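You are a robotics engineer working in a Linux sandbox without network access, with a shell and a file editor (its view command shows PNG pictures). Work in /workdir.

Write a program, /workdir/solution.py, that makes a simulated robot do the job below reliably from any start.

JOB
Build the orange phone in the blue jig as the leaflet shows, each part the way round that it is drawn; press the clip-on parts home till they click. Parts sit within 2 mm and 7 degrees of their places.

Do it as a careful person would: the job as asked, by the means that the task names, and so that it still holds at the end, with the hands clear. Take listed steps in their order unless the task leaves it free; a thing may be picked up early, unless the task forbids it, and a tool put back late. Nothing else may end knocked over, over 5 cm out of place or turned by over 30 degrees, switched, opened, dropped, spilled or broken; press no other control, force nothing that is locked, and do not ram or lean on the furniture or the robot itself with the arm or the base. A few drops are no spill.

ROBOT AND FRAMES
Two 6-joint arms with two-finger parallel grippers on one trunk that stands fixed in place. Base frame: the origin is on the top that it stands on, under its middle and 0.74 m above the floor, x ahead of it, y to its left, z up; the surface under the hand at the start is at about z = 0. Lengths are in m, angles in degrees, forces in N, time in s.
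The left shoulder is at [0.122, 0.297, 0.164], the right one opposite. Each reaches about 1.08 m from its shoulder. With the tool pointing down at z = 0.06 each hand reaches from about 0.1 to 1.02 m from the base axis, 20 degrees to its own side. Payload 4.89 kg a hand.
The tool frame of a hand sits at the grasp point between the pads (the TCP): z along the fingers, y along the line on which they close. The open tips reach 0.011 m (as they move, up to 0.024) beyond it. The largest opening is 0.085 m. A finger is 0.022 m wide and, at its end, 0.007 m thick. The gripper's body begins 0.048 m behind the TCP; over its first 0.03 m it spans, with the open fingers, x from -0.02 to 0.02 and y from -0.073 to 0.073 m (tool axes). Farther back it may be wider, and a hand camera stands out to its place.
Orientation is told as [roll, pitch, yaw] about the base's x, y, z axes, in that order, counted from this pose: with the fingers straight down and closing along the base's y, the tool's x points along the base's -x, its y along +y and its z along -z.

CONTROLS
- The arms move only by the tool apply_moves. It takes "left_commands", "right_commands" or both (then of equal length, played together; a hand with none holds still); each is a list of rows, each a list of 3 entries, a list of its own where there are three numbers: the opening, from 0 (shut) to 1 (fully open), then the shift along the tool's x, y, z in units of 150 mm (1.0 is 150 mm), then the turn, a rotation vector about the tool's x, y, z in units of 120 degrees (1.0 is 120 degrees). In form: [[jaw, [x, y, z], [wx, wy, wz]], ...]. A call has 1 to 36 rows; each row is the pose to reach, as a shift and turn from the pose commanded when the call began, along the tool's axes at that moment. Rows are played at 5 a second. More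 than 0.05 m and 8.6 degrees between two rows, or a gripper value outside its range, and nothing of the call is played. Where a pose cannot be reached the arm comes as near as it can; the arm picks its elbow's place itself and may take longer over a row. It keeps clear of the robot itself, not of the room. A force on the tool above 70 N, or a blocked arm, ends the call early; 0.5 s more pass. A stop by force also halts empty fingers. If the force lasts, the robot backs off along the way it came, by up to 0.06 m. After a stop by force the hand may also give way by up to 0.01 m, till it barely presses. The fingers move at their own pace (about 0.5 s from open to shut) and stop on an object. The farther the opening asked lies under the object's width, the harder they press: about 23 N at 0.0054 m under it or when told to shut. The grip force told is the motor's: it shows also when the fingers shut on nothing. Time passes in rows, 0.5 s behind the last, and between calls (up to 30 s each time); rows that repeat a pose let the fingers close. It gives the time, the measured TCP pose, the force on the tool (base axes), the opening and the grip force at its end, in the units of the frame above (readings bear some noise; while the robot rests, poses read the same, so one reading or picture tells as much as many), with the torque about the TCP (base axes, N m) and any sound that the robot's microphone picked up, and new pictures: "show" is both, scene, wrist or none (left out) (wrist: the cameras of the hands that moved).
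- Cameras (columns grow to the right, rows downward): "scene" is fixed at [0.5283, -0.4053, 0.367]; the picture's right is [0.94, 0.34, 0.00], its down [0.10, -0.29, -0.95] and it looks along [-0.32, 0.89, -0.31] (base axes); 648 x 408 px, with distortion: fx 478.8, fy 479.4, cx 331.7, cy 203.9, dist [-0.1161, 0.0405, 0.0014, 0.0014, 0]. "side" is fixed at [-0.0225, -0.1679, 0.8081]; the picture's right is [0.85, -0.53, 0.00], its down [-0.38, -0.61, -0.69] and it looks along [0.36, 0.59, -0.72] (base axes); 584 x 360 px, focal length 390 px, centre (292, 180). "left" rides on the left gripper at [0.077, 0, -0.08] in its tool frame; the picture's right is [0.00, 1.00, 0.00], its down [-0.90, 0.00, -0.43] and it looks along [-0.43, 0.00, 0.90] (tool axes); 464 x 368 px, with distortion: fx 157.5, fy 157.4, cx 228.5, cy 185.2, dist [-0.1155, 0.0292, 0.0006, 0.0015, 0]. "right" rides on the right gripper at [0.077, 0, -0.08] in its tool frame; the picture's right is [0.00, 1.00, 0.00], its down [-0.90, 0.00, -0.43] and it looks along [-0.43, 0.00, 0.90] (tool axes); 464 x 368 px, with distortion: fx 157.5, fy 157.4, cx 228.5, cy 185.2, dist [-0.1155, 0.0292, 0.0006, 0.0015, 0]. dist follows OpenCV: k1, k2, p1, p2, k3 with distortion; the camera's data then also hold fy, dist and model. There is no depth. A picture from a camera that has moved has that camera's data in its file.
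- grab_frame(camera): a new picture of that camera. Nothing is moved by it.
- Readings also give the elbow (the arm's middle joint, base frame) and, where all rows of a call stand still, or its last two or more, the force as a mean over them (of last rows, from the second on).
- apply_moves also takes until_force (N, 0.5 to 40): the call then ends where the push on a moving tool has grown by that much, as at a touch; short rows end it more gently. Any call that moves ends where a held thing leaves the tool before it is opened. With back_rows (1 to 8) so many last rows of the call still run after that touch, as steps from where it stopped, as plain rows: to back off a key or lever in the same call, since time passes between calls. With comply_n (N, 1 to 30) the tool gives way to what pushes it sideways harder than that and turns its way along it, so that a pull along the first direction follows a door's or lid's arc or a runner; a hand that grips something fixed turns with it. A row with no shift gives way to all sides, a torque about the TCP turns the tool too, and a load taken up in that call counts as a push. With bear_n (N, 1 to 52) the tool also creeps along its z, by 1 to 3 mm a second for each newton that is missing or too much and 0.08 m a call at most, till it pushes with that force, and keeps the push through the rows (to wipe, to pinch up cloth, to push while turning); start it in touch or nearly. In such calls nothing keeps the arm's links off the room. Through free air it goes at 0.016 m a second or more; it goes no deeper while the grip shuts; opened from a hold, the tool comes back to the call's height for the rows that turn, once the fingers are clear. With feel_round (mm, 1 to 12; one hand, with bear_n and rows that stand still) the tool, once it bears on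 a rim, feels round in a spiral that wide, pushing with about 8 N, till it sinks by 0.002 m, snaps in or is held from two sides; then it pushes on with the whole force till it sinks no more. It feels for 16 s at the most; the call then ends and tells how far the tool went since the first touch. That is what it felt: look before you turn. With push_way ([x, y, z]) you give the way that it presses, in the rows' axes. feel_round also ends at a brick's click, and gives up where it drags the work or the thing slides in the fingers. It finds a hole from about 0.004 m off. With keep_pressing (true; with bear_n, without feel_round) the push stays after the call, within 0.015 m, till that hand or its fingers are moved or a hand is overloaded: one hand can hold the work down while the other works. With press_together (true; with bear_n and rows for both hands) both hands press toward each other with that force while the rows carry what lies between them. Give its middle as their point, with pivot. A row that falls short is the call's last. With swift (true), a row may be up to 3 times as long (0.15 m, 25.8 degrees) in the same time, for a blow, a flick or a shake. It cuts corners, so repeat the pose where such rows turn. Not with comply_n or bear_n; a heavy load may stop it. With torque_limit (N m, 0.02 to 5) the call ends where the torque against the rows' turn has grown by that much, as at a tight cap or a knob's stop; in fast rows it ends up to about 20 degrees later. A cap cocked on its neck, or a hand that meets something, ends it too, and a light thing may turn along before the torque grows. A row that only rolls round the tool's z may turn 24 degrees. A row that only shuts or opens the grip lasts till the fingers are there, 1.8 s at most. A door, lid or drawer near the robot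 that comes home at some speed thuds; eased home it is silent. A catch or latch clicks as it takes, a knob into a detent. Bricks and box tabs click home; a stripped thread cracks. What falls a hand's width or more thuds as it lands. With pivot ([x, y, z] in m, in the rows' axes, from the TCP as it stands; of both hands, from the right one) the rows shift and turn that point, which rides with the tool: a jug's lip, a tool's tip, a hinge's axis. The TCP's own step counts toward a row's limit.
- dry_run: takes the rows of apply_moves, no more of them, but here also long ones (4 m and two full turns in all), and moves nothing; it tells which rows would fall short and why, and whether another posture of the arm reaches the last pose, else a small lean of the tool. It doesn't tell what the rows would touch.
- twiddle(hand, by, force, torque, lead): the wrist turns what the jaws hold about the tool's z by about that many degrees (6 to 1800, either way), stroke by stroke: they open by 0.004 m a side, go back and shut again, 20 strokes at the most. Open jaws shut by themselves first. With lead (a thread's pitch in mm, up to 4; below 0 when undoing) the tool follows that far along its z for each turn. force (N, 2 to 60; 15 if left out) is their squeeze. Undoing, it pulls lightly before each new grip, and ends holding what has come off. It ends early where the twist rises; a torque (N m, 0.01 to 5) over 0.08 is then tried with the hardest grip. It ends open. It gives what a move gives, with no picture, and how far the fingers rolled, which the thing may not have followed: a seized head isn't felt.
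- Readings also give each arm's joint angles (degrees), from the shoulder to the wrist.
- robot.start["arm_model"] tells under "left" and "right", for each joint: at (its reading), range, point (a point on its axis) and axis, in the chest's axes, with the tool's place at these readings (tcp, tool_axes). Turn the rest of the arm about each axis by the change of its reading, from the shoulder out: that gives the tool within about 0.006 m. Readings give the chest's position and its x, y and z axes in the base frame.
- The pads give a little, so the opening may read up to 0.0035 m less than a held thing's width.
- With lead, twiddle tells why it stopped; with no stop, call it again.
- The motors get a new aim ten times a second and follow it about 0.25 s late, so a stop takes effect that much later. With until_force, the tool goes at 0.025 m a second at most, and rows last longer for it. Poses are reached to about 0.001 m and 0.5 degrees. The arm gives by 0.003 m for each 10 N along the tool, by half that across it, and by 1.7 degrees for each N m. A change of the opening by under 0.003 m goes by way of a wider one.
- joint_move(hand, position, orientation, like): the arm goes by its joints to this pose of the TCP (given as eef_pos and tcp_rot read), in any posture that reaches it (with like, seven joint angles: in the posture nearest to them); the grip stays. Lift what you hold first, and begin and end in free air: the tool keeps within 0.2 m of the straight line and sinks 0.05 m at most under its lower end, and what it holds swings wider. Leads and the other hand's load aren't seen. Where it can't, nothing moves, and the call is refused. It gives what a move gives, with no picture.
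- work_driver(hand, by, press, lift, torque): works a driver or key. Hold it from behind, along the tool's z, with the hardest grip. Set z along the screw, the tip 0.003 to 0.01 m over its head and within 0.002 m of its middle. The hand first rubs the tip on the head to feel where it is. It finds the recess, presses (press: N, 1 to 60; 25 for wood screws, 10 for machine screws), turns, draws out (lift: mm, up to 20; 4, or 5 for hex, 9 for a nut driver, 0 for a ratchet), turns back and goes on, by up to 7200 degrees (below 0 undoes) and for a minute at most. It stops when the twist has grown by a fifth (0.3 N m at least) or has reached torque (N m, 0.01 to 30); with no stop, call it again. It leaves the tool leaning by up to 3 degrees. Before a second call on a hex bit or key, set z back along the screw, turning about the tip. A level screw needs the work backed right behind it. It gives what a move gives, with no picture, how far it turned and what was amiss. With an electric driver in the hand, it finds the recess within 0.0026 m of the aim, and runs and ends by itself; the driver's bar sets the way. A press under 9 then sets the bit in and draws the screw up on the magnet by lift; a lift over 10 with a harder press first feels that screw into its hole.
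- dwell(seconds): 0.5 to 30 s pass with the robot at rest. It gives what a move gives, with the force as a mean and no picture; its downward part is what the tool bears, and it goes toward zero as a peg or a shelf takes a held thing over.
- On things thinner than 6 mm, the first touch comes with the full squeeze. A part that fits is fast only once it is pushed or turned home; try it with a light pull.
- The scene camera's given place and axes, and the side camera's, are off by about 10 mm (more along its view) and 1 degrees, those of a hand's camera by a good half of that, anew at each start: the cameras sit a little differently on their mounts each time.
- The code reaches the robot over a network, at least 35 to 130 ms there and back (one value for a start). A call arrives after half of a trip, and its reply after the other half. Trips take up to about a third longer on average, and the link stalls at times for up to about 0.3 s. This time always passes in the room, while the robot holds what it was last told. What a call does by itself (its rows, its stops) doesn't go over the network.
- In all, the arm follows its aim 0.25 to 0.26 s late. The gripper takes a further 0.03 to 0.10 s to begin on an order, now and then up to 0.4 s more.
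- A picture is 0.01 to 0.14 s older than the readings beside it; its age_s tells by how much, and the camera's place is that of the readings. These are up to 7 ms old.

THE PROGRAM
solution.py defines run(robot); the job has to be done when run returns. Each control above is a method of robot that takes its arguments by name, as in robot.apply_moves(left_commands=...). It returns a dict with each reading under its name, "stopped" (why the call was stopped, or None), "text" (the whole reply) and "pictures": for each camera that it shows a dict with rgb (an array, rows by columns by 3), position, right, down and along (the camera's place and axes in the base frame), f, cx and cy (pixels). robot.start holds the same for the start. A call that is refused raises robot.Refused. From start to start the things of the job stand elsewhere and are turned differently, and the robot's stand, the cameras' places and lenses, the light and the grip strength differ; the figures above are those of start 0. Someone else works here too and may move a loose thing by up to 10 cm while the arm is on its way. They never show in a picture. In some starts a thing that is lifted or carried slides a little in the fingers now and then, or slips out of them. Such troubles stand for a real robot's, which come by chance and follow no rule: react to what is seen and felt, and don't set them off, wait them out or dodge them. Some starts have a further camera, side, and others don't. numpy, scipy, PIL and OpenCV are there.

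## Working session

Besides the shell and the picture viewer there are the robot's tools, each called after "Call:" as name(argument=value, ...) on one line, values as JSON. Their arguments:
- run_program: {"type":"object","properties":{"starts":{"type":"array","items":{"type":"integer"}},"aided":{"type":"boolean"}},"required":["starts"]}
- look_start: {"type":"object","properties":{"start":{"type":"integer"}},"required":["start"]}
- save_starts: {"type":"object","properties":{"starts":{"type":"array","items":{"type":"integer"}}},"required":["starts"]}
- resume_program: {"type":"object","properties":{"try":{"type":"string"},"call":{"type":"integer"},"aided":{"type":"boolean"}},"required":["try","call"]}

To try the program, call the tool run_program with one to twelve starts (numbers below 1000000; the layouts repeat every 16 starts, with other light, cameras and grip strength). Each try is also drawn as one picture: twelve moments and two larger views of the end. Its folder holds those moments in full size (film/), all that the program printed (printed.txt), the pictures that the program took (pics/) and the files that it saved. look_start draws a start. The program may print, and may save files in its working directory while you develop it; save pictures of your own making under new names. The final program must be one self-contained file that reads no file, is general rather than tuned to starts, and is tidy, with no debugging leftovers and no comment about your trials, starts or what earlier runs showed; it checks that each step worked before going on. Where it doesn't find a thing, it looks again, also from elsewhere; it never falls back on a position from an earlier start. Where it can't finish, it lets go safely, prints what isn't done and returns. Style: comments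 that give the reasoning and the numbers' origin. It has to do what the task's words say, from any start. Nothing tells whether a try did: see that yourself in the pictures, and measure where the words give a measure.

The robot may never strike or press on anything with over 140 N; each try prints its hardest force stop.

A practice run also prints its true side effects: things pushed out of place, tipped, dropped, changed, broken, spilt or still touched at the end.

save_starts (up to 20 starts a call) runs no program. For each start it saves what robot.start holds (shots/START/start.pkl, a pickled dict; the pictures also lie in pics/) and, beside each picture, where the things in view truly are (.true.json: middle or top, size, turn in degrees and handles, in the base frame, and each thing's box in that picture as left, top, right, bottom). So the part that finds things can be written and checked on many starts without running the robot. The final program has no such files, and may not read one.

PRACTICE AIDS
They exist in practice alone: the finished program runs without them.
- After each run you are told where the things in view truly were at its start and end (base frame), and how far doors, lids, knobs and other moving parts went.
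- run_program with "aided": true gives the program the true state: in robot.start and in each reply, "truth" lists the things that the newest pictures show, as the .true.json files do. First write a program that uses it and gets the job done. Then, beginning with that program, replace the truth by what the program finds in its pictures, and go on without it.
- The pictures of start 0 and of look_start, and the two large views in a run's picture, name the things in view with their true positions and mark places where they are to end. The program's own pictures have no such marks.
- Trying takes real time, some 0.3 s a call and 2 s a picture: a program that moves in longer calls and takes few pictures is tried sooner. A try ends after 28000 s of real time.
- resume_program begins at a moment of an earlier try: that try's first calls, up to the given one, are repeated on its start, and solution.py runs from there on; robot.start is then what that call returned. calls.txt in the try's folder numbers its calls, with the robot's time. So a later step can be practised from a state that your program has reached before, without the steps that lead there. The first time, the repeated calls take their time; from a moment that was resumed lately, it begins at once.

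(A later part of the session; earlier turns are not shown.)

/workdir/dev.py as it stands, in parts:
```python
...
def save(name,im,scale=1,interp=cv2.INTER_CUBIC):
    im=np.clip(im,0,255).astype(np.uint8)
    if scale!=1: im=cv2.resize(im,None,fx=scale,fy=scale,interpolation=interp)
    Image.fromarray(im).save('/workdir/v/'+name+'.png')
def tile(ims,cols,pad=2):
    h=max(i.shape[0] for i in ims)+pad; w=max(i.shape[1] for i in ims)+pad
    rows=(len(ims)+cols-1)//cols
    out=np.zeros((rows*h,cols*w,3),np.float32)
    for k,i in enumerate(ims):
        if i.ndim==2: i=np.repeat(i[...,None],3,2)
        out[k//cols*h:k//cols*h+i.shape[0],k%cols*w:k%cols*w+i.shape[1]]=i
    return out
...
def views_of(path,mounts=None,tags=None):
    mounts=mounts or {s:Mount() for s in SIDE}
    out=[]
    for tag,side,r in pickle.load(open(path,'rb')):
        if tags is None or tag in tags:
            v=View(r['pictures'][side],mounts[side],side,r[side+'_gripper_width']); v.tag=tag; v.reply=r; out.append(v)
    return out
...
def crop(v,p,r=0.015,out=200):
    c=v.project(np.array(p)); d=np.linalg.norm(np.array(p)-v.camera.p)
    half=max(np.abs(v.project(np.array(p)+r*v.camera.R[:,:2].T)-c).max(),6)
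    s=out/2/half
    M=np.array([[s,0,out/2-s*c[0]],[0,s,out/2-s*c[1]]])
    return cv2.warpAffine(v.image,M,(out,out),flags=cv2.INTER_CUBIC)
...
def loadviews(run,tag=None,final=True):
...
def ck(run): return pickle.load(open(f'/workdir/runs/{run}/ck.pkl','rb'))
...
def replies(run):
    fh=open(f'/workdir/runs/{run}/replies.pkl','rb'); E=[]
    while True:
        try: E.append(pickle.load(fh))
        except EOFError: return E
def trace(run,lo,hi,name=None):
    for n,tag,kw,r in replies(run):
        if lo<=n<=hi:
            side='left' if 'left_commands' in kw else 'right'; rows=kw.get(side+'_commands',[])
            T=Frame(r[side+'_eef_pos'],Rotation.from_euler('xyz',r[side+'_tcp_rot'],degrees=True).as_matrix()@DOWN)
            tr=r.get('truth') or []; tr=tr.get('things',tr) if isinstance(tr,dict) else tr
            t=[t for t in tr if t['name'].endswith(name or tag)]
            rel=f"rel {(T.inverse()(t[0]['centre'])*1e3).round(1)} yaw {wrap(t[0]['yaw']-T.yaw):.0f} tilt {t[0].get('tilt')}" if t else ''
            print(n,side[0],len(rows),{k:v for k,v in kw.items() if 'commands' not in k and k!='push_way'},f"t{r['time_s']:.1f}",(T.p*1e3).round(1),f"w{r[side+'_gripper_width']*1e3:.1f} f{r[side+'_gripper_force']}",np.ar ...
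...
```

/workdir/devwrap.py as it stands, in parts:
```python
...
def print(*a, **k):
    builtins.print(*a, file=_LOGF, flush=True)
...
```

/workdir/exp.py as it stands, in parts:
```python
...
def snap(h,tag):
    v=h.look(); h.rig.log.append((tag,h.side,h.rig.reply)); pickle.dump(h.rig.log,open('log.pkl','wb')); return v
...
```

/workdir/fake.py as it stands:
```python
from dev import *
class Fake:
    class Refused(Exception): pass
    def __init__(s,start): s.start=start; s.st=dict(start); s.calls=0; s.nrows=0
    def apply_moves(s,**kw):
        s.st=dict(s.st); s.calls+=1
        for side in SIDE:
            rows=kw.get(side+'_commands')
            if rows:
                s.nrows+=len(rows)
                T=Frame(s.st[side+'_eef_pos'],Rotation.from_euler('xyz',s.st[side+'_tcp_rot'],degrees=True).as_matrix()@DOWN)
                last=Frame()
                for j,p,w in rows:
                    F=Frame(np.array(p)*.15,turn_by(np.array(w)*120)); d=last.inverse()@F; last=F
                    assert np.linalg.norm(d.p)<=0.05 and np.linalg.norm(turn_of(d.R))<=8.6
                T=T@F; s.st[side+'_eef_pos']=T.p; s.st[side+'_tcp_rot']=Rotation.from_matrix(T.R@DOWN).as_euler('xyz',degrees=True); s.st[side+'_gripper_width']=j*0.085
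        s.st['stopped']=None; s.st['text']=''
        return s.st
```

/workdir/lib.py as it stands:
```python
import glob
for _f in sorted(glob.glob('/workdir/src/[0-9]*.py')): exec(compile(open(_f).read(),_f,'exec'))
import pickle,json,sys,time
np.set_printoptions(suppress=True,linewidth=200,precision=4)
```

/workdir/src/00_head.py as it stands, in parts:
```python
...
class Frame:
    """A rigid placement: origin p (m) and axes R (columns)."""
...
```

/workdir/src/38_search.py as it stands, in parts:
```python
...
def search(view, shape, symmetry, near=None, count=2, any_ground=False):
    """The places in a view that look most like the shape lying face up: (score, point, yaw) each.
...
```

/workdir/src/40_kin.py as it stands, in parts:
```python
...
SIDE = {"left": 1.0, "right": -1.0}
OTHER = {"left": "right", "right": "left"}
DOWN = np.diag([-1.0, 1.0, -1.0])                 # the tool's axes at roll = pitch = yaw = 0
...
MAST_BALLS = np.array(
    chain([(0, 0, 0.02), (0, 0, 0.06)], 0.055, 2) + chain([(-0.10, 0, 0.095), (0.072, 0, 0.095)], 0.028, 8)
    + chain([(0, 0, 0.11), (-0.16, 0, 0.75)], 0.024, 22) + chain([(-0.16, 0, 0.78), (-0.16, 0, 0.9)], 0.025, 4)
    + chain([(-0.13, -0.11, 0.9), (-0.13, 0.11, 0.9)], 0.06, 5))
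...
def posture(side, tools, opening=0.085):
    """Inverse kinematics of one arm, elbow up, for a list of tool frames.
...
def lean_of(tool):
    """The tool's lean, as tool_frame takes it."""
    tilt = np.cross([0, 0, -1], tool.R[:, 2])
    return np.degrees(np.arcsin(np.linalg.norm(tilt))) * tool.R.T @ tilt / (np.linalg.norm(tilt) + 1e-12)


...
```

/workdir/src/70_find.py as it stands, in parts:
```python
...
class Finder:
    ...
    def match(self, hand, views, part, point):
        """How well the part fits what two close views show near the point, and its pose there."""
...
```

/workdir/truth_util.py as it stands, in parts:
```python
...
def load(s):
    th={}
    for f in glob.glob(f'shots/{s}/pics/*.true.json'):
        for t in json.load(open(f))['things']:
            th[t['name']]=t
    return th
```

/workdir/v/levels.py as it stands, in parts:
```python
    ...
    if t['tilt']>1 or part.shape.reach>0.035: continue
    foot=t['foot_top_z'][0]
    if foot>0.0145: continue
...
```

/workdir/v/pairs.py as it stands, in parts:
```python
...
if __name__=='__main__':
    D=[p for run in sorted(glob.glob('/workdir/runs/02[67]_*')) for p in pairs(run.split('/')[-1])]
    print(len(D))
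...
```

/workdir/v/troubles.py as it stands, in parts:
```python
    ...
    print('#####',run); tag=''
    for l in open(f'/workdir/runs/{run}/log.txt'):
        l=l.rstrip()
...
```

```bash
cd /workdir; cat > /tmp/a.py <<'E'
import sys,re; sys.path.insert(0,'/workdir')
from dev import *
def tool(r,s): return Frame(r[s+'_eef_pos'],Rotation.from_euler('xyz',r[s+'_tcp_rot'],degrees=True).as_matrix()@DOWN)
for run in sorted(glob.glob('/workdir/runs/02[67]_*')):
    run=run.split('/')[-1]; R={n:(tag,kw,r) for n,tag,kw,r in replies(run)}; last=None
    for l in open(f'/workdir/runs/{run}/log.txt'):
        m=re.match(r'   >> (\d+) (left|right) hand out of reach.*\((.*)\)',l)
        if m:
            tag,kw,r=R[int(m[1])]; s=m[2]; T=tool(r,s); w=r[s+'_gripper_width']
            key=(tag,s,tuple((T.p*50).round()),round(T.yaw/20))
            if key==last: continue
            last=key
            A=posture(s,[T],w)[0][0]; B=posture(OTHER[s],[tool(r,OTHER[s])],r[OTHER[s]+'_gripper_width'])[0][0]
            def near(a,b):
                g=np.linalg.norm(a[:,None,:3]-b[None,:,:3],axis=-1)-a[:,None,3]-b[None,:,3]; i,j=np.unravel_index(g.argmin(),g.shape); return round(g.min()*1e3),int(i),int(j)
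            o=near(A[3:],B); own=near(A[37:],A[:17]); mast=near(A[3:],MAST_BALLS)
            print(run[3:],m[1],tag[:12],s,T.p.round(3),f'yaw {T.yaw:.0f} lean {lean_of(T).round(0)[:2]} w{w*1e3:.0f} other {o[0]} ({o[1]+3},{o[2]}) own {own[0]} ({own[1]+37},{own[2]}) mast {mast[0]} bend {r[s+"_joint angles"][3]:.0f}',m[3][-60:].split(': ')[-1][:60])
E
python3 /tmp/a.py; grep -n "" runs/027_start23/log.txt | sed -n '/== loudspeaker/,/== port board/p' | cut -c1-200 | head -30
```

```text
_start1 919 camera cover left [0.227 0.534 0.113] yaw 159 lean [ 0. -0.] w0 other 225 (17,41) own 27 (49,4) mast 25 bend 152 ould meet the robot's body; short by 0.012 m and 1.0 degrees
_start16 520 square shiel left [0.231 0.241 0.031] yaw 52 lean [-0.  0.] w24 other 241 (41,50) own 25 (37,8) mast 170 bend 159 ould meet the robot's body; short by 0.005 m and 0.0 degrees
_start20 88 phone frame right [0.216 0.455 0.047] yaw 89 lean [-0.  0.] w68 other 24 (55,1) own 274 (37,16) mast 4 bend 31 ould meet the robot's body; short by 0.011 m and 0.0 degrees
_start20 96 phone frame right [0.217 0.456 0.048] yaw -91 lean [ 0. -0.] w68 other 26 (58,1) own 274 (37,16) mast 4 bend 30 ould meet the robot's body; short by 0.003 m and 0.0 degrees
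_start20 107 phone frame right [0.218 0.459 0.05 ] yaw 89 lean [ 0. 12.] w68 other 24 (55,1) own 277 (37,16) mast 18 bend 49 ould meet the robot's body; short by 0.003 m and 0.0 degrees
_start20 119 phone frame right [0.217 0.459 0.05 ] yaw -91 lean [  0. -12.] w68 other 23 (58,1) own 277 (37,16) mast 18 bend 50 ould meet the robot's body; short by 0.005 m and 0.0 degrees
_start21 97 phone frame right [0.212 0.46  0.052] yaw 90 lean [ 0. 12.] w68 other 18 (55,1) own 277 (37,16) mast 16 bend 49 ould meet the robot's body; short by 0.005 m and 0.0 degrees
_start21 111 phone frame right [0.225 0.427 0.046] yaw -91 lean [ -0. -12.] w68 other 27 (58,1) own 278 (37,16) mast 32 bend 59 ould meet the robot's body; short by 0.004 m and 0.0 degrees
_start21 124 phone frame right [0.214 0.462 0.051] yaw 90 lean [-0. 12.] w68 other 21 (55,1) own 277 (37,16) mast 16 bend 49 ould meet the robot's body; short by 0.004 m and 0.0 degrees
_start21 138 phone frame right [0.225 0.426 0.046] yaw -92 lean [ -0. -12.] w68 other 27 (58,1) own 278 (37,16) mast 32 bend 59 ould meet the robot's body; short by 0.007 m and 0.0 degrees
84:== loudspeaker: call 356 t 619 cpu 59
85:  seen [215.1 549.8  11.4] -72.4 tilt 0.0 agreed 0.83
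86:  main board: the left arm cannot make way for the other
87:  seen [213.4 548.6  11.5] -72.5 tilt 0.0 agreed 0.81
88:  hover [-0.043  0.086  0.   ] expl 0.77
89:  floor 0.15 reached -5.1 [-0.3 -0.1  0.2]
90:  grip c180 l12 d 3.6 short 5.9 left: w 0.3 f 30.0 [ 0.11 -0.24 -0.09]
91:  in hand [0.054 0.003 0.453] [-0.4  0.6 -0.2] expl 0.73 w 0.3 f 30.5
92:      T in hand [-0.3  1.1  2.5] yaw 1 tilt 0
93:  in hand [ 0.051 -0.221  0.963] [0.9 0.3 0.2] expl 0.58 w 0.3 f 29.4
94:      T in hand [-0.5  1.5  3.6] yaw 0 tilt 0
95:  down [ 0.76  -0.1    4.197] [ 0.2  -2.12  0.98] []
96:  placed [2.598 0.162] -2.5 expl 0.75; phone [ 0.209 -0.197] 0.05 expl 0.41 []
97:      T placed [2.5 0.  0. ] yaw -2 tilt 6
98:  main board: it lies 2.6 mm and 2 degrees off its place
99:  seen [329.3 361.7  22.6] -92.5 tilt 5.7 agreed 0.72
100:  hover [ 0.183 -0.397 -0.   ] expl 0.73
101:  floor 1.01 reached -0.4 [-0.2  0.2 -1.4]
102:   >> 419 stopped in row 1 (left hand): the held thing left the tool; the commanded pose is now the measured one
103:  grip c180 l0 d 0.5 short 2.7 left: w -4.2 f 0.0 [-0.75 -0.4   5.16]
104:  main board: the fingers stand 34.4 mm apart instead of 38.6
105:  seen [329.6 364.   22. ] -95.9 tilt 0.0 agreed 0.76
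106:  hover [0.018 0.164 0.   ] expl 0.64
107:  floor 1.55 reached 3.2 [ 1.1 -0.8  0. ]
108:  main board: the fingers met something beside it
109:== main board: call 431 t 737 cpu 82
110:  seen [317.9 532.4  11.3] -77.3 tilt 0.0 agreed 0.85
111:  hover [-0.181 -0.56   0.   ] expl 0.76
112:  floor 0.81 reached -4.1 [-0.5  0.6  0.4]
113:  grip c180 l12 d 3.6 short 0.8 left: w 0.4 f 29.8 [ 0.14 -0.19 -0.13]
```

```bash
cd /workdir; cat > /tmp/b.py <<'E'
import sys,re; sys.path.insert(0,'/workdir')
from dev import *
V=loadviews('027_start29')
S=[v for v in V if v.by[2]=='start']
print(len(V),[(v.by[2],v.side) for v in V][-8:])
save('a',tile([v.image for v in S],2))
E
python3 /tmp/b.py
```

```text
34 [('survey', 'right'), ('survey', 'right'), ('survey', 'right'), ('survey', 'right'), ('survey', 'right'), ('survey', 'right'), ('start', 'right'), ('start', 'right')]
```

View /workdir/v/a.png

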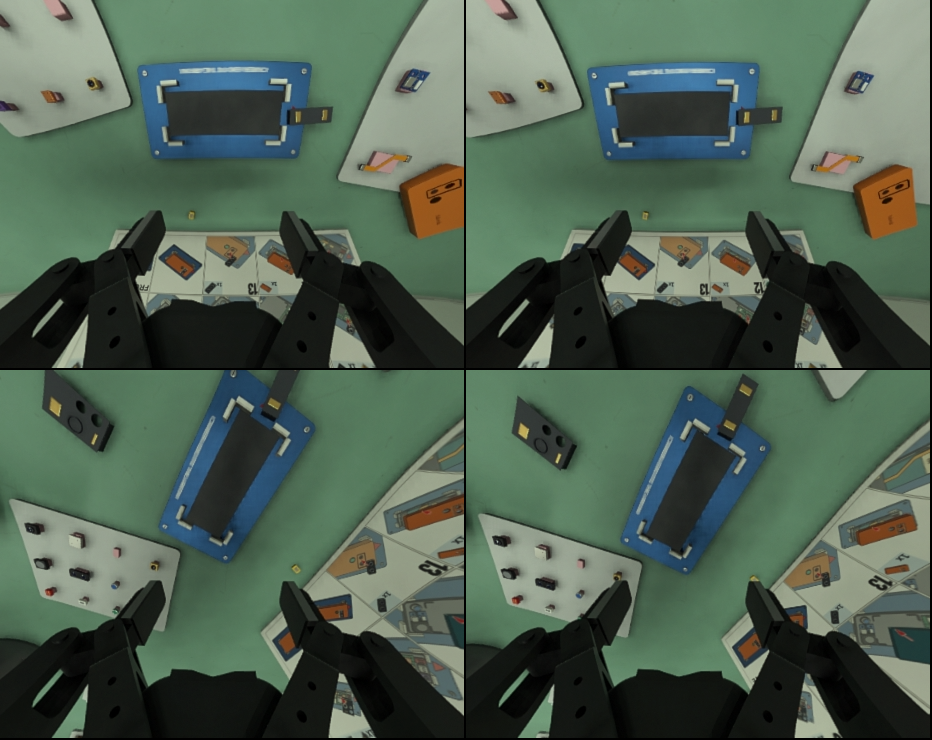

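```bash
cd /workdir; cat > v/slides.py <<'E'
import re,glob,sys
import numpy as np
for f in sorted(sum([glob.glob(f'/workdir/runs/{a}_*/log.txt') for a in sys.argv[1:]],[])):
    T=[];n=0;g=''
    for l in open(f):
        if l.startswith('  grip c'): T=[]; g=l.strip()[:50]
        m=re.match(r'      T in hand \[(.*)\] yaw (\S+) tilt (\S+)',l)
        if m:
            T.append(np.array([*map(float,m[1].split()),float(m[2]),float(m[3])]))
            if len(T)==2:
                n+=1; d=T[1]-T[0]
                if np.abs(d[:3]).max()>1.6 or abs(d[4])>2.5: print(f.split('/')[-2],g,T[0],T[1])
    print(f.split('/')[-2],n,'carries')
E
python3 v/slides.py 026 027; cat v/reach.py; python3 - <<'E'
import pickle
L=pickle.load(open('/workdir/v/layouts.pkl','rb')); print(type(L)); k=list(L)[0] if isinstance(L,dict) else 0; print(k, str(L[k])[:900])
E
```

```text
026_start1 grip c180 l0 d 3.6 short 1.5 right: w 1.4 f 18.0 [ [-62.1 -53.7 -21.7   4.    0. ] [ 262.3 -126.1  -24.9   20.     0. ]
026_start1 15 carries
026_start9 16 carries
027_start16 15 carries
027_start18 16 carries
027_start19 15 carries
027_start20 0 carries
027_start21 0 carries
027_start23 10 carries
027_start26 16 carries
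027_start29 0 carries
027_start30 9 carries
027_start31 16 carries
import sys; sys.path.insert(0,'/workdir')
from dev import *
from fake import Fake
L=pickle.load(open('/workdir/v/layouts.pkl','rb'))
def setup(s):
    rig=Rig(Fake(startof(s))); f=Finder(rig)
    try:
        c=ck(f'022_start{s}'); c=list(c.values())[-1]; rig.room.solids=c['room']; f.jig=Frame(*c['jig'])
    except Exception:
        survey_room(rig.room,f.overview,0.006)
        V=f.overview+[View(p,Mount()) for n,p in rig.reply['pictures'].items() if n=='side']
        best=None
        for v in V+[View(rig.reply['pictures']['scene'],Mount())]:
            im,ok=v.plan(Frame([0.3,0.2,0.008]),(100,400),0.003); t=tint(im); b=((t[...,1]>0.2)&(t[...,0]<-0.4)&ok).astype(np.float32)
            sc=cv2.boxFilter(b,-1,(66,37)); i,j=np.unravel_index(sc.argmax(),sc.shape)
            if best is None or sc.max()>best[0]: best=(sc.max(),0.3+(i-49.5)*0.003,0.2+(j-199.5)*0.003)
        f.jig=Frame([best[1],best[2],0],turn_z(-90))
    for h in rig.hands.values(): h.phone=f.jig.shifted(JIG_PAD*MM*UP)
    return Builder(rig,f)
def one(s):
    cv2.setNumThreads(1); b=setup(s); line=f'{s} jig {b.finder.jig.p[:2].round(3)}:'
    for k,p in enumerate(PARTS):
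        if p.name not in L[s]: continue
        c,yaw=L[s][p.name]; b.relief=Relief(PARTS[:k]); z=0.013 if c[2]>0.0125 else 0.006 if c[2]>0.007 and p.name=='card reader' else 0.0
        pl=b.plans(p,Frame([*c[:2],z],turn_z(yaw)),list(b.rig.hands.values()))
        if not pl: line+=f' [{p.name} NONE {c[:2]}]'
        else:
            g=pl[0][3]; best=min(x.short for x in grips(p,b.relief,-0.0006 if z<0.01 or not p.overhangs else 0.005) if x.depth>=g.depth-1e-6)
            if g.short>best+0.0012 or (abs(g.lean)>12 and p.name!='copper shield'): line+=f' [{p.name} c{g.closing} l{g.lean} short {g.short*1e3:.1f}]'
    return line
if __name__=='__main__':
    from multiprocessing import Pool
    print('\n'.join(Pool(2).map(one,range(16))))
<class 'dict'>
0 {'phone frame': (array([0.223, 0.846, 0.017]), -97.0), 'headphone jack': (array([0.108, 0.175, 0.016]), -126.0), 'earpiece': (array([0.159, 0.139, 0.016]), -126.0), 'selfie camera': (array([0.26 , 0.067, 0.016]), -126.0), 'vibration motor': (array([0.245, 0.154, 0.015]), -124.0), 'loudspeaker': (array([0.144, 0.225, 0.016]), -121.0), 'main board': (array([0.207, 0.72 , 0.015]), -96.0), 'port board': (array([0.295, 0.663, 0.015]), -102.0), 'wide camera': (array([0.332, 0.169, 0.016]), -124.0), 'main camera': (array([0.18 , 0.276, 0.016]), -127.0), 'square shield': (array([0.23 , 0.24 , 0.015]), -128.0), 'card reader': (array([0.614, 0.176, 0.002]), 17.0), 'copper shield': (array([0.296, 0.118, 0.015]), -129.0), 'battery': (array([0.323, 0.871, 0.016]), -94.0), 'link strip': (array([0.392, 0.675, 0.013]), -95.0), 'fingerprint reader': (array([0.21 , 0.103, 0.015]), -128.0), 'camera cover':
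```

```bash
cd /workdir; cat > v/jumps.py <<'E'
import sys; sys.path.insert(0,'/workdir')
from dev import *
for run in sorted(sum([glob.glob(f'/workdir/runs/{a}_*') for a in sys.argv[1:]],[])):
    run=run.split('/')[-1]; last={}; done=set(); out=[]
    for n,tag,kw,r in replies(run):
        tr=r.get('truth') or []; tr=tr.get('things',tr) if isinstance(tr,dict) else tr
        for t in tr:
            c=np.array(t['centre']); mine=t['name'].endswith(tag.replace('camera cover','bezel'))
            if t['name'] in last and np.linalg.norm(c-last[t['name']][0])>0.004:
                near=min(np.linalg.norm(np.array(r[s+'_eef_pos'])-c) for s in SIDE)
                if not (mine and near<0.045) and t['name'] not in done: out.append(f"  {n} [{tag[:10]}] {t['name']} {last[t['name']][0]}->{c} yaw {last[t['name']][1]}->{t['yaw']} tilt {t.get('tilt')}"); done.add(t['name'])
            last[t['name']]=(c,t['yaw'])
    print(run,len(last),'things'); 
    for o in out[:4]: print(o)
E
python3 v/jumps.py 026 027
```

```text
026_start1 16 things
026_start9 16 things
027_start16 16 things
  603 [card reade] green main board [0.331 0.465 0.023]->[0.331 0.466 0.039] yaw -90.0->-89.0 tilt 2
  603 [card reade] main camera [0.347 0.475 0.025]->[0.347 0.477 0.041] yaw -90.0->-89.0 tilt 2
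  603 [card reade] wide camera [0.331 0.476 0.025]->[0.331 0.477 0.042] yaw -91.0->-89.0 tilt 2
  603 [card reade] square shield [0.337 0.457 0.024]->[0.337 0.458 0.04 ] yaw -90.0->-89.0 tilt 2
027_start18 18 things
  862 [fingerprin] large bracket [0.554 0.2   0.005]->[ 0.33  -0.036  0.025] yaw 109.0->-90.0 tilt 0
  862 [fingerprin] small bracket [ 0.434 -0.096  0.005]->[ 0.33  -0.119  0.024] yaw 153.0->90.0 tilt 0
027_start19 16 things
  256 [vibration ] fingerprint reader [ 0.38  -0.377  0.015]->[ 0.361 -0.384  0.009] yaw -71.0->-79.0 tilt 176
  256 [vibration ] wide camera [ 0.391 -0.239  0.016]->[ 0.37  -0.247  0.012] yaw -67.0->-76.0 tilt 119
  256 [vibration ] copper shield [ 0.414 -0.297  0.015]->[ 0.421 -0.28   0.008] yaw -72.0->169.0 tilt 180
027_start20 18 things
027_start21 17 things
027_start23 16 things
  562 [main camer] green main board [0.331 0.365 0.025]->[0.325 0.365 0.025] yaw -95.0->-96.0 tilt 4
  562 [main camer] wide camera [0.332 0.375 0.028]->[0.326 0.376 0.028] yaw -91.0->-94.0 tilt 4
027_start26 16 things
027_start29 16 things
027_start30 18 things
  280 [vibration ] loudspeaker [0.169 0.045 0.016]->[0.167 0.05  0.021] yaw -63.0->-65.0 tilt 10
  280 [vibration ] fingerprint reader [0.307 0.037 0.015]->[0.303 0.036 0.041] yaw -69.0->-71.0 tilt 10
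  280 [vibration ] main camera [0.145 0.102 0.016]->[0.144 0.107 0.021] yaw -68.0->-70.0 tilt 10
  280 [vibration ] wide camera [0.316 0.176 0.016]->[0.315 0.174 0.052] yaw -65.0->-67.0 tilt 10
027_start31 17 things
  674 [copper shi] fingerprint reader [ 0.346 -0.4    0.019]->[ 0.345 -0.4    0.015] yaw -68.0->-68.0 tilt 0
  827 [large brac] large bracket [ 0.263 -0.103  0.035]->[ 0.33  -0.036  0.025] yaw 165.0->-90.0 tilt 0
```

```bash
cd /workdir; python3 - <<'E'
import re,glob,collections
D=collections.defaultdict(list)
for f in sorted(glob.glob('runs/02[67]_*/log.txt')):
    cur=[]
    for l in open(f):
        if l.startswith('== '):
            name=l[3:].split(':')[0]
            P=[c.strip()[6:] for c in cur if c.startswith('  press')]
            G=[re.sub(r':.*','',c.strip()[5:]) for c in cur if c.startswith('  grip c')]
            Dn=[re.search(r'\[(.*?)\]',c)[1].split()[2] for c in cur if c.startswith('  down')]
            if P: D[name].append((f[8:-8].replace('_start',''),G[-1],Dn[-1][:4],'|'.join(P).replace("'",'').replace('snap','s').replace('pop','p')))
            cur=[]
        else: cur.append(l)
for n in ['link strip','large bracket','small bracket','back cover','camera cover','copper shield','fingerprint reader']:
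    print(n)
    for d in D[n]: print('   ',*d)
E
cat > /tmp/a.py <<'E'
import sys; sys.path.insert(0,'/workdir')
from dev import *
trace('027_start19',931,936,'bracket')
E
python3 /tmp/a.py
```

```text
link strip
    1 c180 l0 d 3.6 short 4.1 left 4.50 1N:0.33 5N:0.23 9N:0.13 16N:-0.17[s]|1N:0.23[s] 4N:0.23[s]
    9 c0 l0 d 3.6 short 4.1 right 3.76 1N:0.09 4N:-0.01 9N:-0.21[s]|1N:-0.01[s] 5N:-0.21[s]
    16 c180 l0 d 3.6 short 4.1 left 4.10 4N:0.42 9N:0.22[s]|4N:0.12[s] 9N:-0.38[s]
    18 c180 l0 d 3.6 short 4.1 right 4.70 4N:0.58[s] 9N:0.38[s]|4N:0.78[s] 9N:0.58[s]
    19 c0 l0 d 3.6 short 4.1 left 3.88 4N:-0.11 9N:-0.41[s]|5N:-0.31[s] 9N:-0.51[s]
    26 c180 l0 d 3.6 short 4.1 left 5.00 4N:0.31 9N:0.11[s]|5N:0.21[s] 9N:0.11[s]
    31 c180 l0 d 3.6 short 4.1 left 4.32 5N:0.20 9N:0.00[s]|5N:0.10[s] 9N:0.00[s]
large bracket
    1 c270 l0 d 6.0 short 0.0 left -0.3 1N:0.71[s] 4N:0.71[s]
    9 c90 l0 d 6.0 short 0.0 right -0.1 1N:0.53[s] 5N:0.53[s]
    18 c270 l-22 d 6.0 short 0.0 right 0.35 4N:0.82[s] 9N:0.72[s]
    19 c90 l0 d 6.0 short 0.0 left -0.0 5N:0.50[s] 9N:0.40[s]
    26 c180 l0 d 3.6 short 0.1 left 0.34 4N:0.70[s] 9N:0.60[s]
    31 c270 l12 d 6.0 short 0.0 left -0.4 5N:0.65[s] 10N:0.55[s]
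small bracket
    1 c90 l0 d 6.0 short 0.0 right 1.17 1N:1.10 3N:0.10[s]
    9 c90 l12 d 6.0 short 0.0 right -0.4 2N:0.23[s] 4N:0.23[s]
    18 c90 l0 d 6.0 short 0.0 right 0.16 4N:0.64[s] 9N:0.44[s]
    19 c270 l0 d 6.0 short 0.0 right 0.04 4N:0.29[s, p, s] 9N:0.09[s, p, s]
    26 c90 l32 d 6.0 short 0.0 left -0.0 5N:0.21[s] 9N:0.11[s]
    31 c90 l0 d 6.0 short 0.0 right 0.16 4N:0.47[s] 9N:0.27[s]
back cover
    1 c90 l0 d 6.0 short 0.0 left 4.74 1N:2.07 3N:0.97[s]
    9 c270 l0 d 6.0 short 0.0 right 1.93 1N:1.96 4N:0.86[s]
    18 c90 l0 d 6.0 short 0.0 left 0.97 4N:0.35[s] 9N:0.15[s]
    19 c90 l0 d 6.0 short 0.0 right 0.97 3N:0.23[s] 9N:0.03[s]
    26 c90 l0 d 6.0 short 0.0 left 0.35 3N:0.26[s] 9N:0.06[s]
    31 c270 l0 d 6.0 short 0.0 right 1.14 3N:-0.18[s] 9N:-0.28[s]
camera cover
    9 c270 l0 d 3.6 short 1.1 right 1.62 1N:1.05[s] 5N:0.95[s]
    18 c180 l0 d 3.6 short 1.1 left 1.19 4N:0.38[s] 9N:0.28[s]
    19 c90 l0 d 3.6 short 1.1 right 0.94 5N:0.07[s] 9N:-0.03[s]
    26 c90 l0 d 3.6 short 1.1 left 0.96 5N:0.17[s] 9N:0.07[s]
    31 c180 l0 d 3.6 short 1.1 left 0.68 5N:0.07[s] 10N:-0.03[s]
copper shield
    1 c180 l-32 d 3.6 short 0.3 right -0.3 1N:0.07[s] 4N:-0.03[s]
    9 c90 l0 d 3.6 short 5.5 right 4.37 1N:0.02[s] 4N:0.02[s]
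    16 c180 l0 d 3.3 short 1.2 left 0.05 4N:-2.65
    18 c0 l32 d 3.3 short 0.0 left 0.31 5N:0.12[s] 9N:-0.08[s]
    26 c180 l-32 d 3.3 short 0.0 left 1.03 4N:1.35 8N:0.95 16N:0.45 28N:-0.15
    31 c270 l0 d 3.3 short 5.2 left 3.71 5N:-0.10[s] 9N:-0.30[s]
fingerprint reader
    1 c90 l0 d 3.4 short 1.0 right 1.58 1N:0.27 4N:0.17 9N:0.07 17N:-0.13 28N:-0.23
    9 c90 l0 d 3.6 short 1.2 right 1.50 1N:0.01 4N:0.01 9N:-0.09 16N:-0.39 28N:-0.49
    18 c90 l0 d 3.6 short 1.2 left 1.88 5N:0.70
    19 c180 l0 d 3.3 short 0.9 right 1.5 4N:0.38
    26 c90 l0 d 3.6 short 1.2 left 1.60 5N:0.32
    31 c90 l0 d 3.6 short 1.2 right 1.71 4N:0.31
931 r 1 {} t1468.9 [ 330.8 -119.4   52. ] w56.5 f16.0 [ 0.4 -0.6  0.4]  
932 r 1 {} t1469.6 [ 330.8 -119.4   51.9] w56.5 f16.0 [ 0.4 -0.2 -0.5]  
933 r 19 {'bear_n': 2} t1474.0 [ 330.2 -118.9   42. ] w56.5 f15.7 [-1.4 -0.6  3.2]  
934 r 5 {'bear_n': 2} t1475.5 [ 330.2 -118.9   42.1] w56.5 f16.1 [0.  0.1 0.3]  
935 r 1 {} t1476.8 [ 330.2 -118.9   42. ] w59.7 f0.1 [ 0.3  0.4 -0.3]  
936 r 3 {} t1478.0 [ 330.2 -119.4   62.2] w59.7 f0.1 [ 0.8  0.4 -0.2]  
```

```bash
cd /workdir; grep -n "" runs/027_start26/log.txt | sed -n '/== card reader/,/== copper/p' | cut -c1-200; cat > /tmp/a.py <<'E'
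import sys; sys.path.insert(0,'/workdir')
from dev import *
for run in ['027_start26','027_start18','027_start31']:
    last=None
    for n,tag,kw,r in replies(run):
        tr=r.get('truth') or []; tr=tr.get('things',tr) if isinstance(tr,dict) else tr
        for t in tr:
            if t['name']=='copper shield' and tag in ('copper shield','battery'):
                k=(tuple(t['foot_top_z']),t['tilt'],tag)
                if k!=last and t['foot_top_z'][0]<0.026 and t['centre'][2]>0.02: print(run,n,tag,t['centre'],t['foot_top_z'],t['yaw'],t['tilt'])
                last=k
V=loadviews('027_start26',['copper shield','battery'])
st=ck('027_start26')['copper shield']['hands']['left']; ph=Frame(*st['phone'])
save('a',tile([crop(v,ph([-0.033,-0.008,0.009]),0.028,330) for v in V if v.by[2]=='check'],3))
E
python3 /tmp/a.py
```

```text
175:== card reader: call 622 t 952 cpu 94
176:  seen [ 317.2 -224.8   11.7] 74.6 tilt 0.0 agreed 0.69
177:  hover [-0.116  0.157  0.   ] expl 0.42
178:  floor 0.28 reached -7.5 [ 1.1 -0.6  1.1]
179:  grip c180 l-32 d 3.3 short 0.0 left: w 0.1 f 27.2 [ 0.17  0.02 -0.11]
180:  in hand [0.    3.773 0.   ] [-0.  0.  0.] expl 0.47 w 0.1 f 24.6
181:      T in hand [-0.2  3.3  3.5] yaw 2 tilt 1
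182:  in hand [0.    0.844 0.   ] [-0. -0.  0.] expl 0.05 w 0.1 f 23.9
183:      T in hand [-0.1  2.8  3.9] yaw 2 tilt 1
184:  down [-0.695 -0.376  1.032] [ 0.27 -0.07  0.91] []
185:  placed [-0.325  2.472] 1.8 expl 0.45; phone [-0.085 -0.132] 0.07 expl 0.70 []
186:      T placed [ 0.   2.  -0.2] yaw 1 tilt 4
187:  press 4N:1.35 8N:0.95 16N:0.45 28N:-0.15
188:== copper shield: call 669 t 1014 cpu 97
027_start26 654 copper shield [0.316, 0.073, 0.026] [0.024, 0.028] -88.0 0
027_start26 655 copper shield [0.316, 0.072, 0.026] [0.024, 0.028] -89.0 4
027_start26 664 copper shield [0.317, 0.072, 0.026] [0.024, 0.028] -89.0 1
027_start26 665 copper shield [0.316, 0.072, 0.026] [0.023, 0.028] -89.0 1
027_start26 667 copper shield [0.317, 0.072, 0.025] [0.023, 0.027] -89.0 2
027_start26 668 copper shield [0.318, 0.072, 0.024] [0.022, 0.027] -89.0 3
027_start26 669 copper shield [0.314, 0.072, 0.026] [0.024, 0.028] -91.0 0
027_start26 670 battery [0.314, 0.072, 0.026] [0.024, 0.028] -91.0 0
027_start18 680 copper shield [0.315, -0.028, 0.025] [0.023, 0.027] -91.0 1
027_start18 681 copper shield [0.315, -0.029, 0.026] [0.024, 0.028] -89.0 0
027_start18 689 copper shield [0.315, -0.029, 0.024] [0.022, 0.026] -89.0 0
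027_start18 693 battery [0.315, -0.028, 0.024] [0.022, 0.026] -89.0 0
027_start31 672 copper shield [0.377, -0.318, 0.021] [0.019, 0.023] -69.0 2
027_start31 705 copper shield [0.314, -0.029, 0.026] [0.024, 0.028] -90.0 0
027_start31 711 copper shield [0.314, -0.028, 0.024] [0.022, 0.026] -90.0 0
027_start31 715 battery [0.314, -0.029, 0.024] [0.022, 0.026] -90.0 0
```

View /workdir/v/a.png

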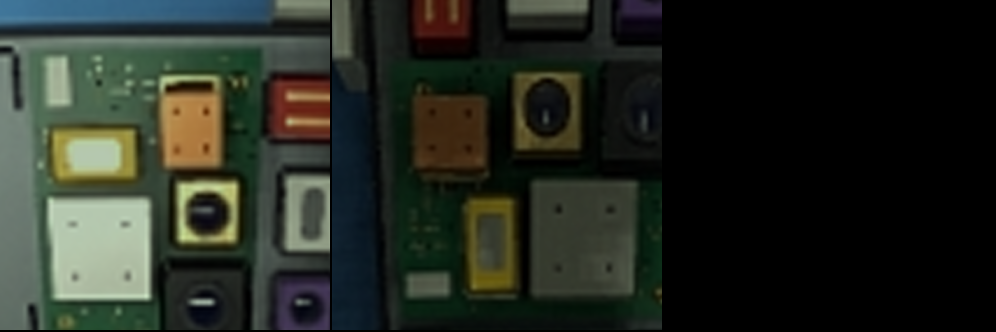

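```bash
cd /workdir
cat > /tmp/a.py <<'E'
import sys; sys.path.insert(0,'/workdir')
from dev import *
trace('027_start26',631,645,'copper shield')
ims=[]
for run in ['027_start26','027_start31','027_start18']:
    V=[v for v in loadviews(run) if v.by[1]=='in_hand']
    for name in ['headphone jack','earpiece','selfie camera','vibration motor','loudspeaker','wide camera','main camera','square shield','card reader','copper shield']:
        S=[v for v in V if v.tag==name][:2]
        ims.append(np.vstack([np.clip(crop(v,v.tool([0,0,0.022]),0.02,110)*1.6,0,255) for v in S]))
save('a',tile(ims,10))
E
python3 /tmp/a.py
```

```text
631 l 1 {'show': 'wrist'} t966.7 [ 313.2 -222.3   57.4] w16.0 f0.0 [-0.1 -1.7  0.4] rel [18.  -1.1 38.8] yaw 89 tilt 0 
632 l 4 {'until_force': 8} t968.9 [ 311.2 -224.2   32.2] w16.1 f2.1 [ 1.1 -0.6  1.1] rel [ 3.2  0.1 18.3] yaw 89 tilt 0 stopped in row 4
633 l 1 {} t969.7 [ 314.2 -224.9   39.8] w16.1 f0.0 [-0.8  1.   0.2] rel [ 8.1  0.4 24.2] yaw 90 tilt 0 
634 l 1 {} t970.5 [ 312.1 -222.2   39.6] w16.1 f0.1 [-0.3  0.1  0.2] rel [ 5.6 -1.6 25.5] yaw 90 tilt 0 
635 l 1 {} t971.4 [ 311.  -222.5   39.7] w16.1 f0.1 [-0.5  0.5 -0.1] rel [ 4.8 -1.  26.1] yaw 90 tilt 0 
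636 l 1 {} t972.2 [ 312.1 -222.1   39.5] w16.1 f0.1 [ 0.7  0.  -0.1] rel [ 5.5 -1.7 25.4] yaw 90 tilt 0 
637 l 1 {} t973.0 [ 312.1 -222.1   39.5] w16.1 f0.1 [ 0.6 -0.6  0.2] rel [ 5.5 -1.7 25.4] yaw 90 tilt 0 
638 l 1 {} t973.8 [ 312.1 -222.1   39.5] w16.1 f0.1 [-0.1  0.4  0.3] rel [ 5.5 -1.7 25.4] yaw 90 tilt 0 
639 l 1 {} t974.7 [ 311.5 -223.4   39.5] w16.1 f0.0 [-0.2 -0.7 -0.5] rel [ 5.4 -0.3 25.5] yaw 90 tilt 0 
640 l 1 {} t975.7 [ 311.4 -223.4   39.5] w9.9 f27.2 [-1.   0.4  0.4] rel [ 5.3 -0.3 25.6] yaw 92 tilt 1 
641 l 3 {} t976.9 [ 311.1 -221.8   64.2] w9.9 f18.1 [-0.3  0.  -0.3] rel [ 5.   0.2 25.4] yaw 92 tilt 1 
642 l 1 {'show': 'wrist'} t977.8 [ 311.1 -221.8   64.2] w9.9 f24.6 [-0.5 -0.9 -0.1] rel [ 5.   0.2 25.4] yaw 92 tilt 1 
643 l 2 {} t978.8 [ 311.6 -223.5   80. ] w9.9 f24.1 [-0.2 -0.4 -0.5] rel [ 5.2 -0.2 25. ] yaw 92 tilt 1 
644 l 16 {} t982.7 [309.   70.9  83.5] w9.9 f24.2 [ 0.  -0.1  0.3] rel [ 5.3  0.1 25.6] yaw 92 tilt 1 
645 l 2 {} t983.7 [305.1  72.6  65.7] w9.9 f24.2 [-0.1  0.1 -0.4] rel [ 5.5  0.4 25.7] yaw 92 tilt 1 
```

View /workdir/v/a.png

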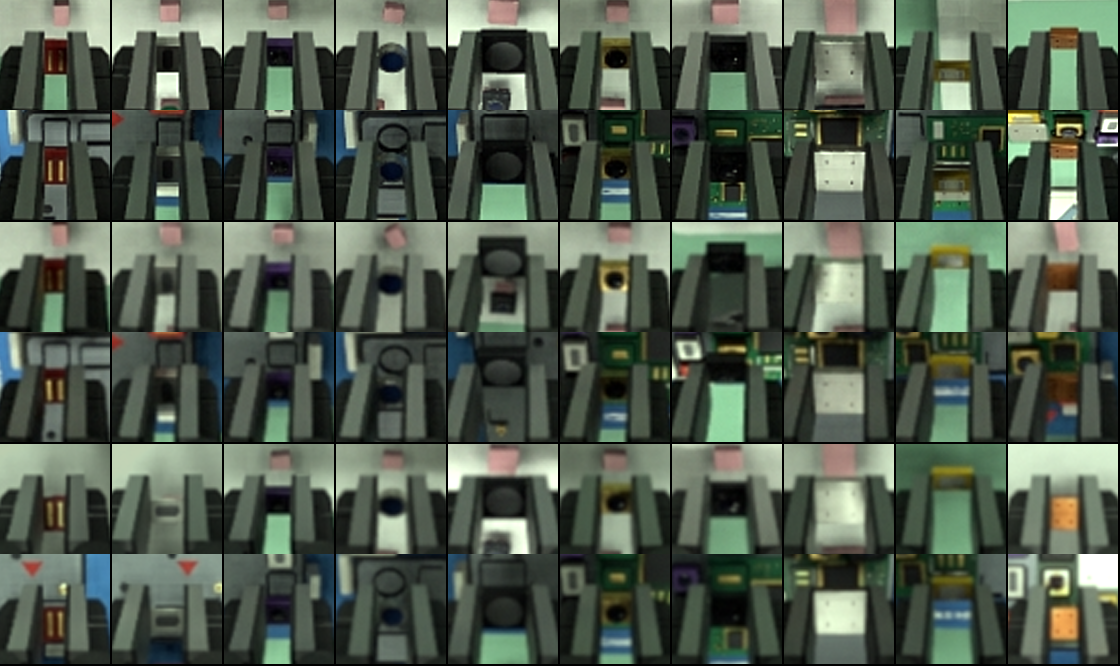

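```bash
cd /workdir; cat > /tmp/a.py <<'E'
import sys; sys.path.insert(0,'/workdir')
from dev import *
for n,tag,kw,r in replies('027_start26'):
    if 628<=n<=641:
        tr=r.get('truth') or []; tr=tr.get('things',tr) if isinstance(tr,dict) else tr
        t=[t for t in tr if t['name']=='copper shield'][0]; o=[t for t in tr if t['name'].endswith('fingerprint reader')]
        rows=kw['left_commands'] if 'left_commands' in kw else kw['right_commands']
        print(n,t['centre'],t['yaw'],o and o[0]['centre'],np.array(r['left_eef_pos'])*1e3,r['left_tcp_rot'],(np.array(rows[-1][1])*150).round(1),(np.array(rows[-1][2])*120).round(1),r['left_force'],r['stopped'])
E
python3 /tmp/a.py
```

```text
628 [0.318, -0.225, 0.015] -106.0 [0.244, -0.272, 0.015] [ 391.5 -294.4   82.5] [-0.1, 0.3, 0.2] [  0.2  -0.8 -14.2] [0.1 0.2 0.1] [0.4, -0.6, 0.7] None
629 [0.318, -0.225, 0.015] -106.0 [0.244, -0.272, 0.015] [ 313.6 -223.7   81.1] [-0.3, -32.2, -15.2] [78.9 70.9  0.7] [  4.2 -32.1  15.2] [0.0, -0.2, -0.4] None
630 [0.318, -0.225, 0.015] -106.0 [0.244, -0.272, 0.015] [ 313.2 -222.3   57.9] [-0.3, -32.1, -15.2] [12.7 -0.  19.5] [-0.1  0.1  0. ] [-0.1, -0.3, -0.4] None
631 [0.318, -0.225, 0.015] -106.0 [0.244, -0.272, 0.015] [ 313.2 -222.3   57.4] [-0.3, -32.1, -15.2] [0. 0. 0.] [0. 0. 0.] [-0.1, -1.7, 0.4] None
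632 [0.318, -0.226, 0.015] -106.0 [0.244, -0.273, 0.015] [ 311.2 -224.2   32.2] [-0.2, -32.1, -15.2] [15.2 -0.3 24.1] [-0.1  0.   0. ] [1.1, -0.6, 1.1] stopped in row 4 (left hand): the force on the tool changed by as much as was asked; the commanded pose now lies on the row's line, as far along as the tool got
633 [0.32, -0.226, 0.015] -106.0 [0.246, -0.272, 0.015] [ 314.2 -224.9   39.8] [0.2, -31.8, -15.7] [-4.8  0.9 -5.8] [-0.1  0.1  0.2] [-0.8, 1.0, 0.2] None
634 [0.32, -0.226, 0.015] -106.0 [0.246, -0.272, 0.015] [ 312.1 -222.2   39.6] [0.2, -31.8, -15.7] [ 1.9  0.8 -1. ] [0. 0. 0.] [-0.3, 0.1, 0.2] None
635 [0.32, -0.226, 0.015] -106.0 [0.246, -0.272, 0.015] [ 311.  -222.5   39.7] [0.2, -31.8, -15.7] [-0.2 -0.4  0.1] [0. 0. 0.] [-0.5, 0.5, -0.1] None
636 [0.32, -0.226, 0.015] -106.0 [0.246, -0.272, 0.015] [ 312.1 -222.1   39.5] [0.2, -31.8, -15.7] [-0.4 -0.2  0.3] [0. 0. 0.] [0.7, 0.0, -0.1] None
637 [0.32, -0.226, 0.015] -106.0 [0.246, -0.272, 0.015] [ 312.1 -222.1   39.5] [0.2, -31.8, -15.7] [-0.2 -0.4  0.1] [0. 0. 0.] [0.6, -0.6, 0.2] None
638 [0.32, -0.226, 0.015] -106.0 [0.246, -0.272, 0.015] [ 312.1 -222.1   39.5] [0.2, -31.8, -15.7] [-0.2 -0.4  0.1] [0. 0. 0.] [-0.1, 0.4, 0.3] None
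639 [0.32, -0.226, 0.015] -106.0 [0.246, -0.272, 0.015] [ 311.5 -223.4   39.5] [0.2, -31.8, -15.7] [-0.2 -0.4  0.1] [0. 0. 0.] [-0.2, -0.7, -0.5] None
640 [0.32, -0.226, 0.015] -104.0 [0.246, -0.272, 0.015] [ 311.4 -223.4   39.5] [0.2, -31.8, -15.7] [0. 0. 0.] [0. 0. 0.] [-1.0, 0.4, 0.4] None
641 [0.32, -0.224, 0.04] -104.0 [0.246, -0.272, 0.015] [ 311.1 -221.8   64.2] [0.2, -31.8, -15.7] [-13.2   0.1 -21.2] [0. 0. 0.] [-0.3, 0.0, -0.3] None
```

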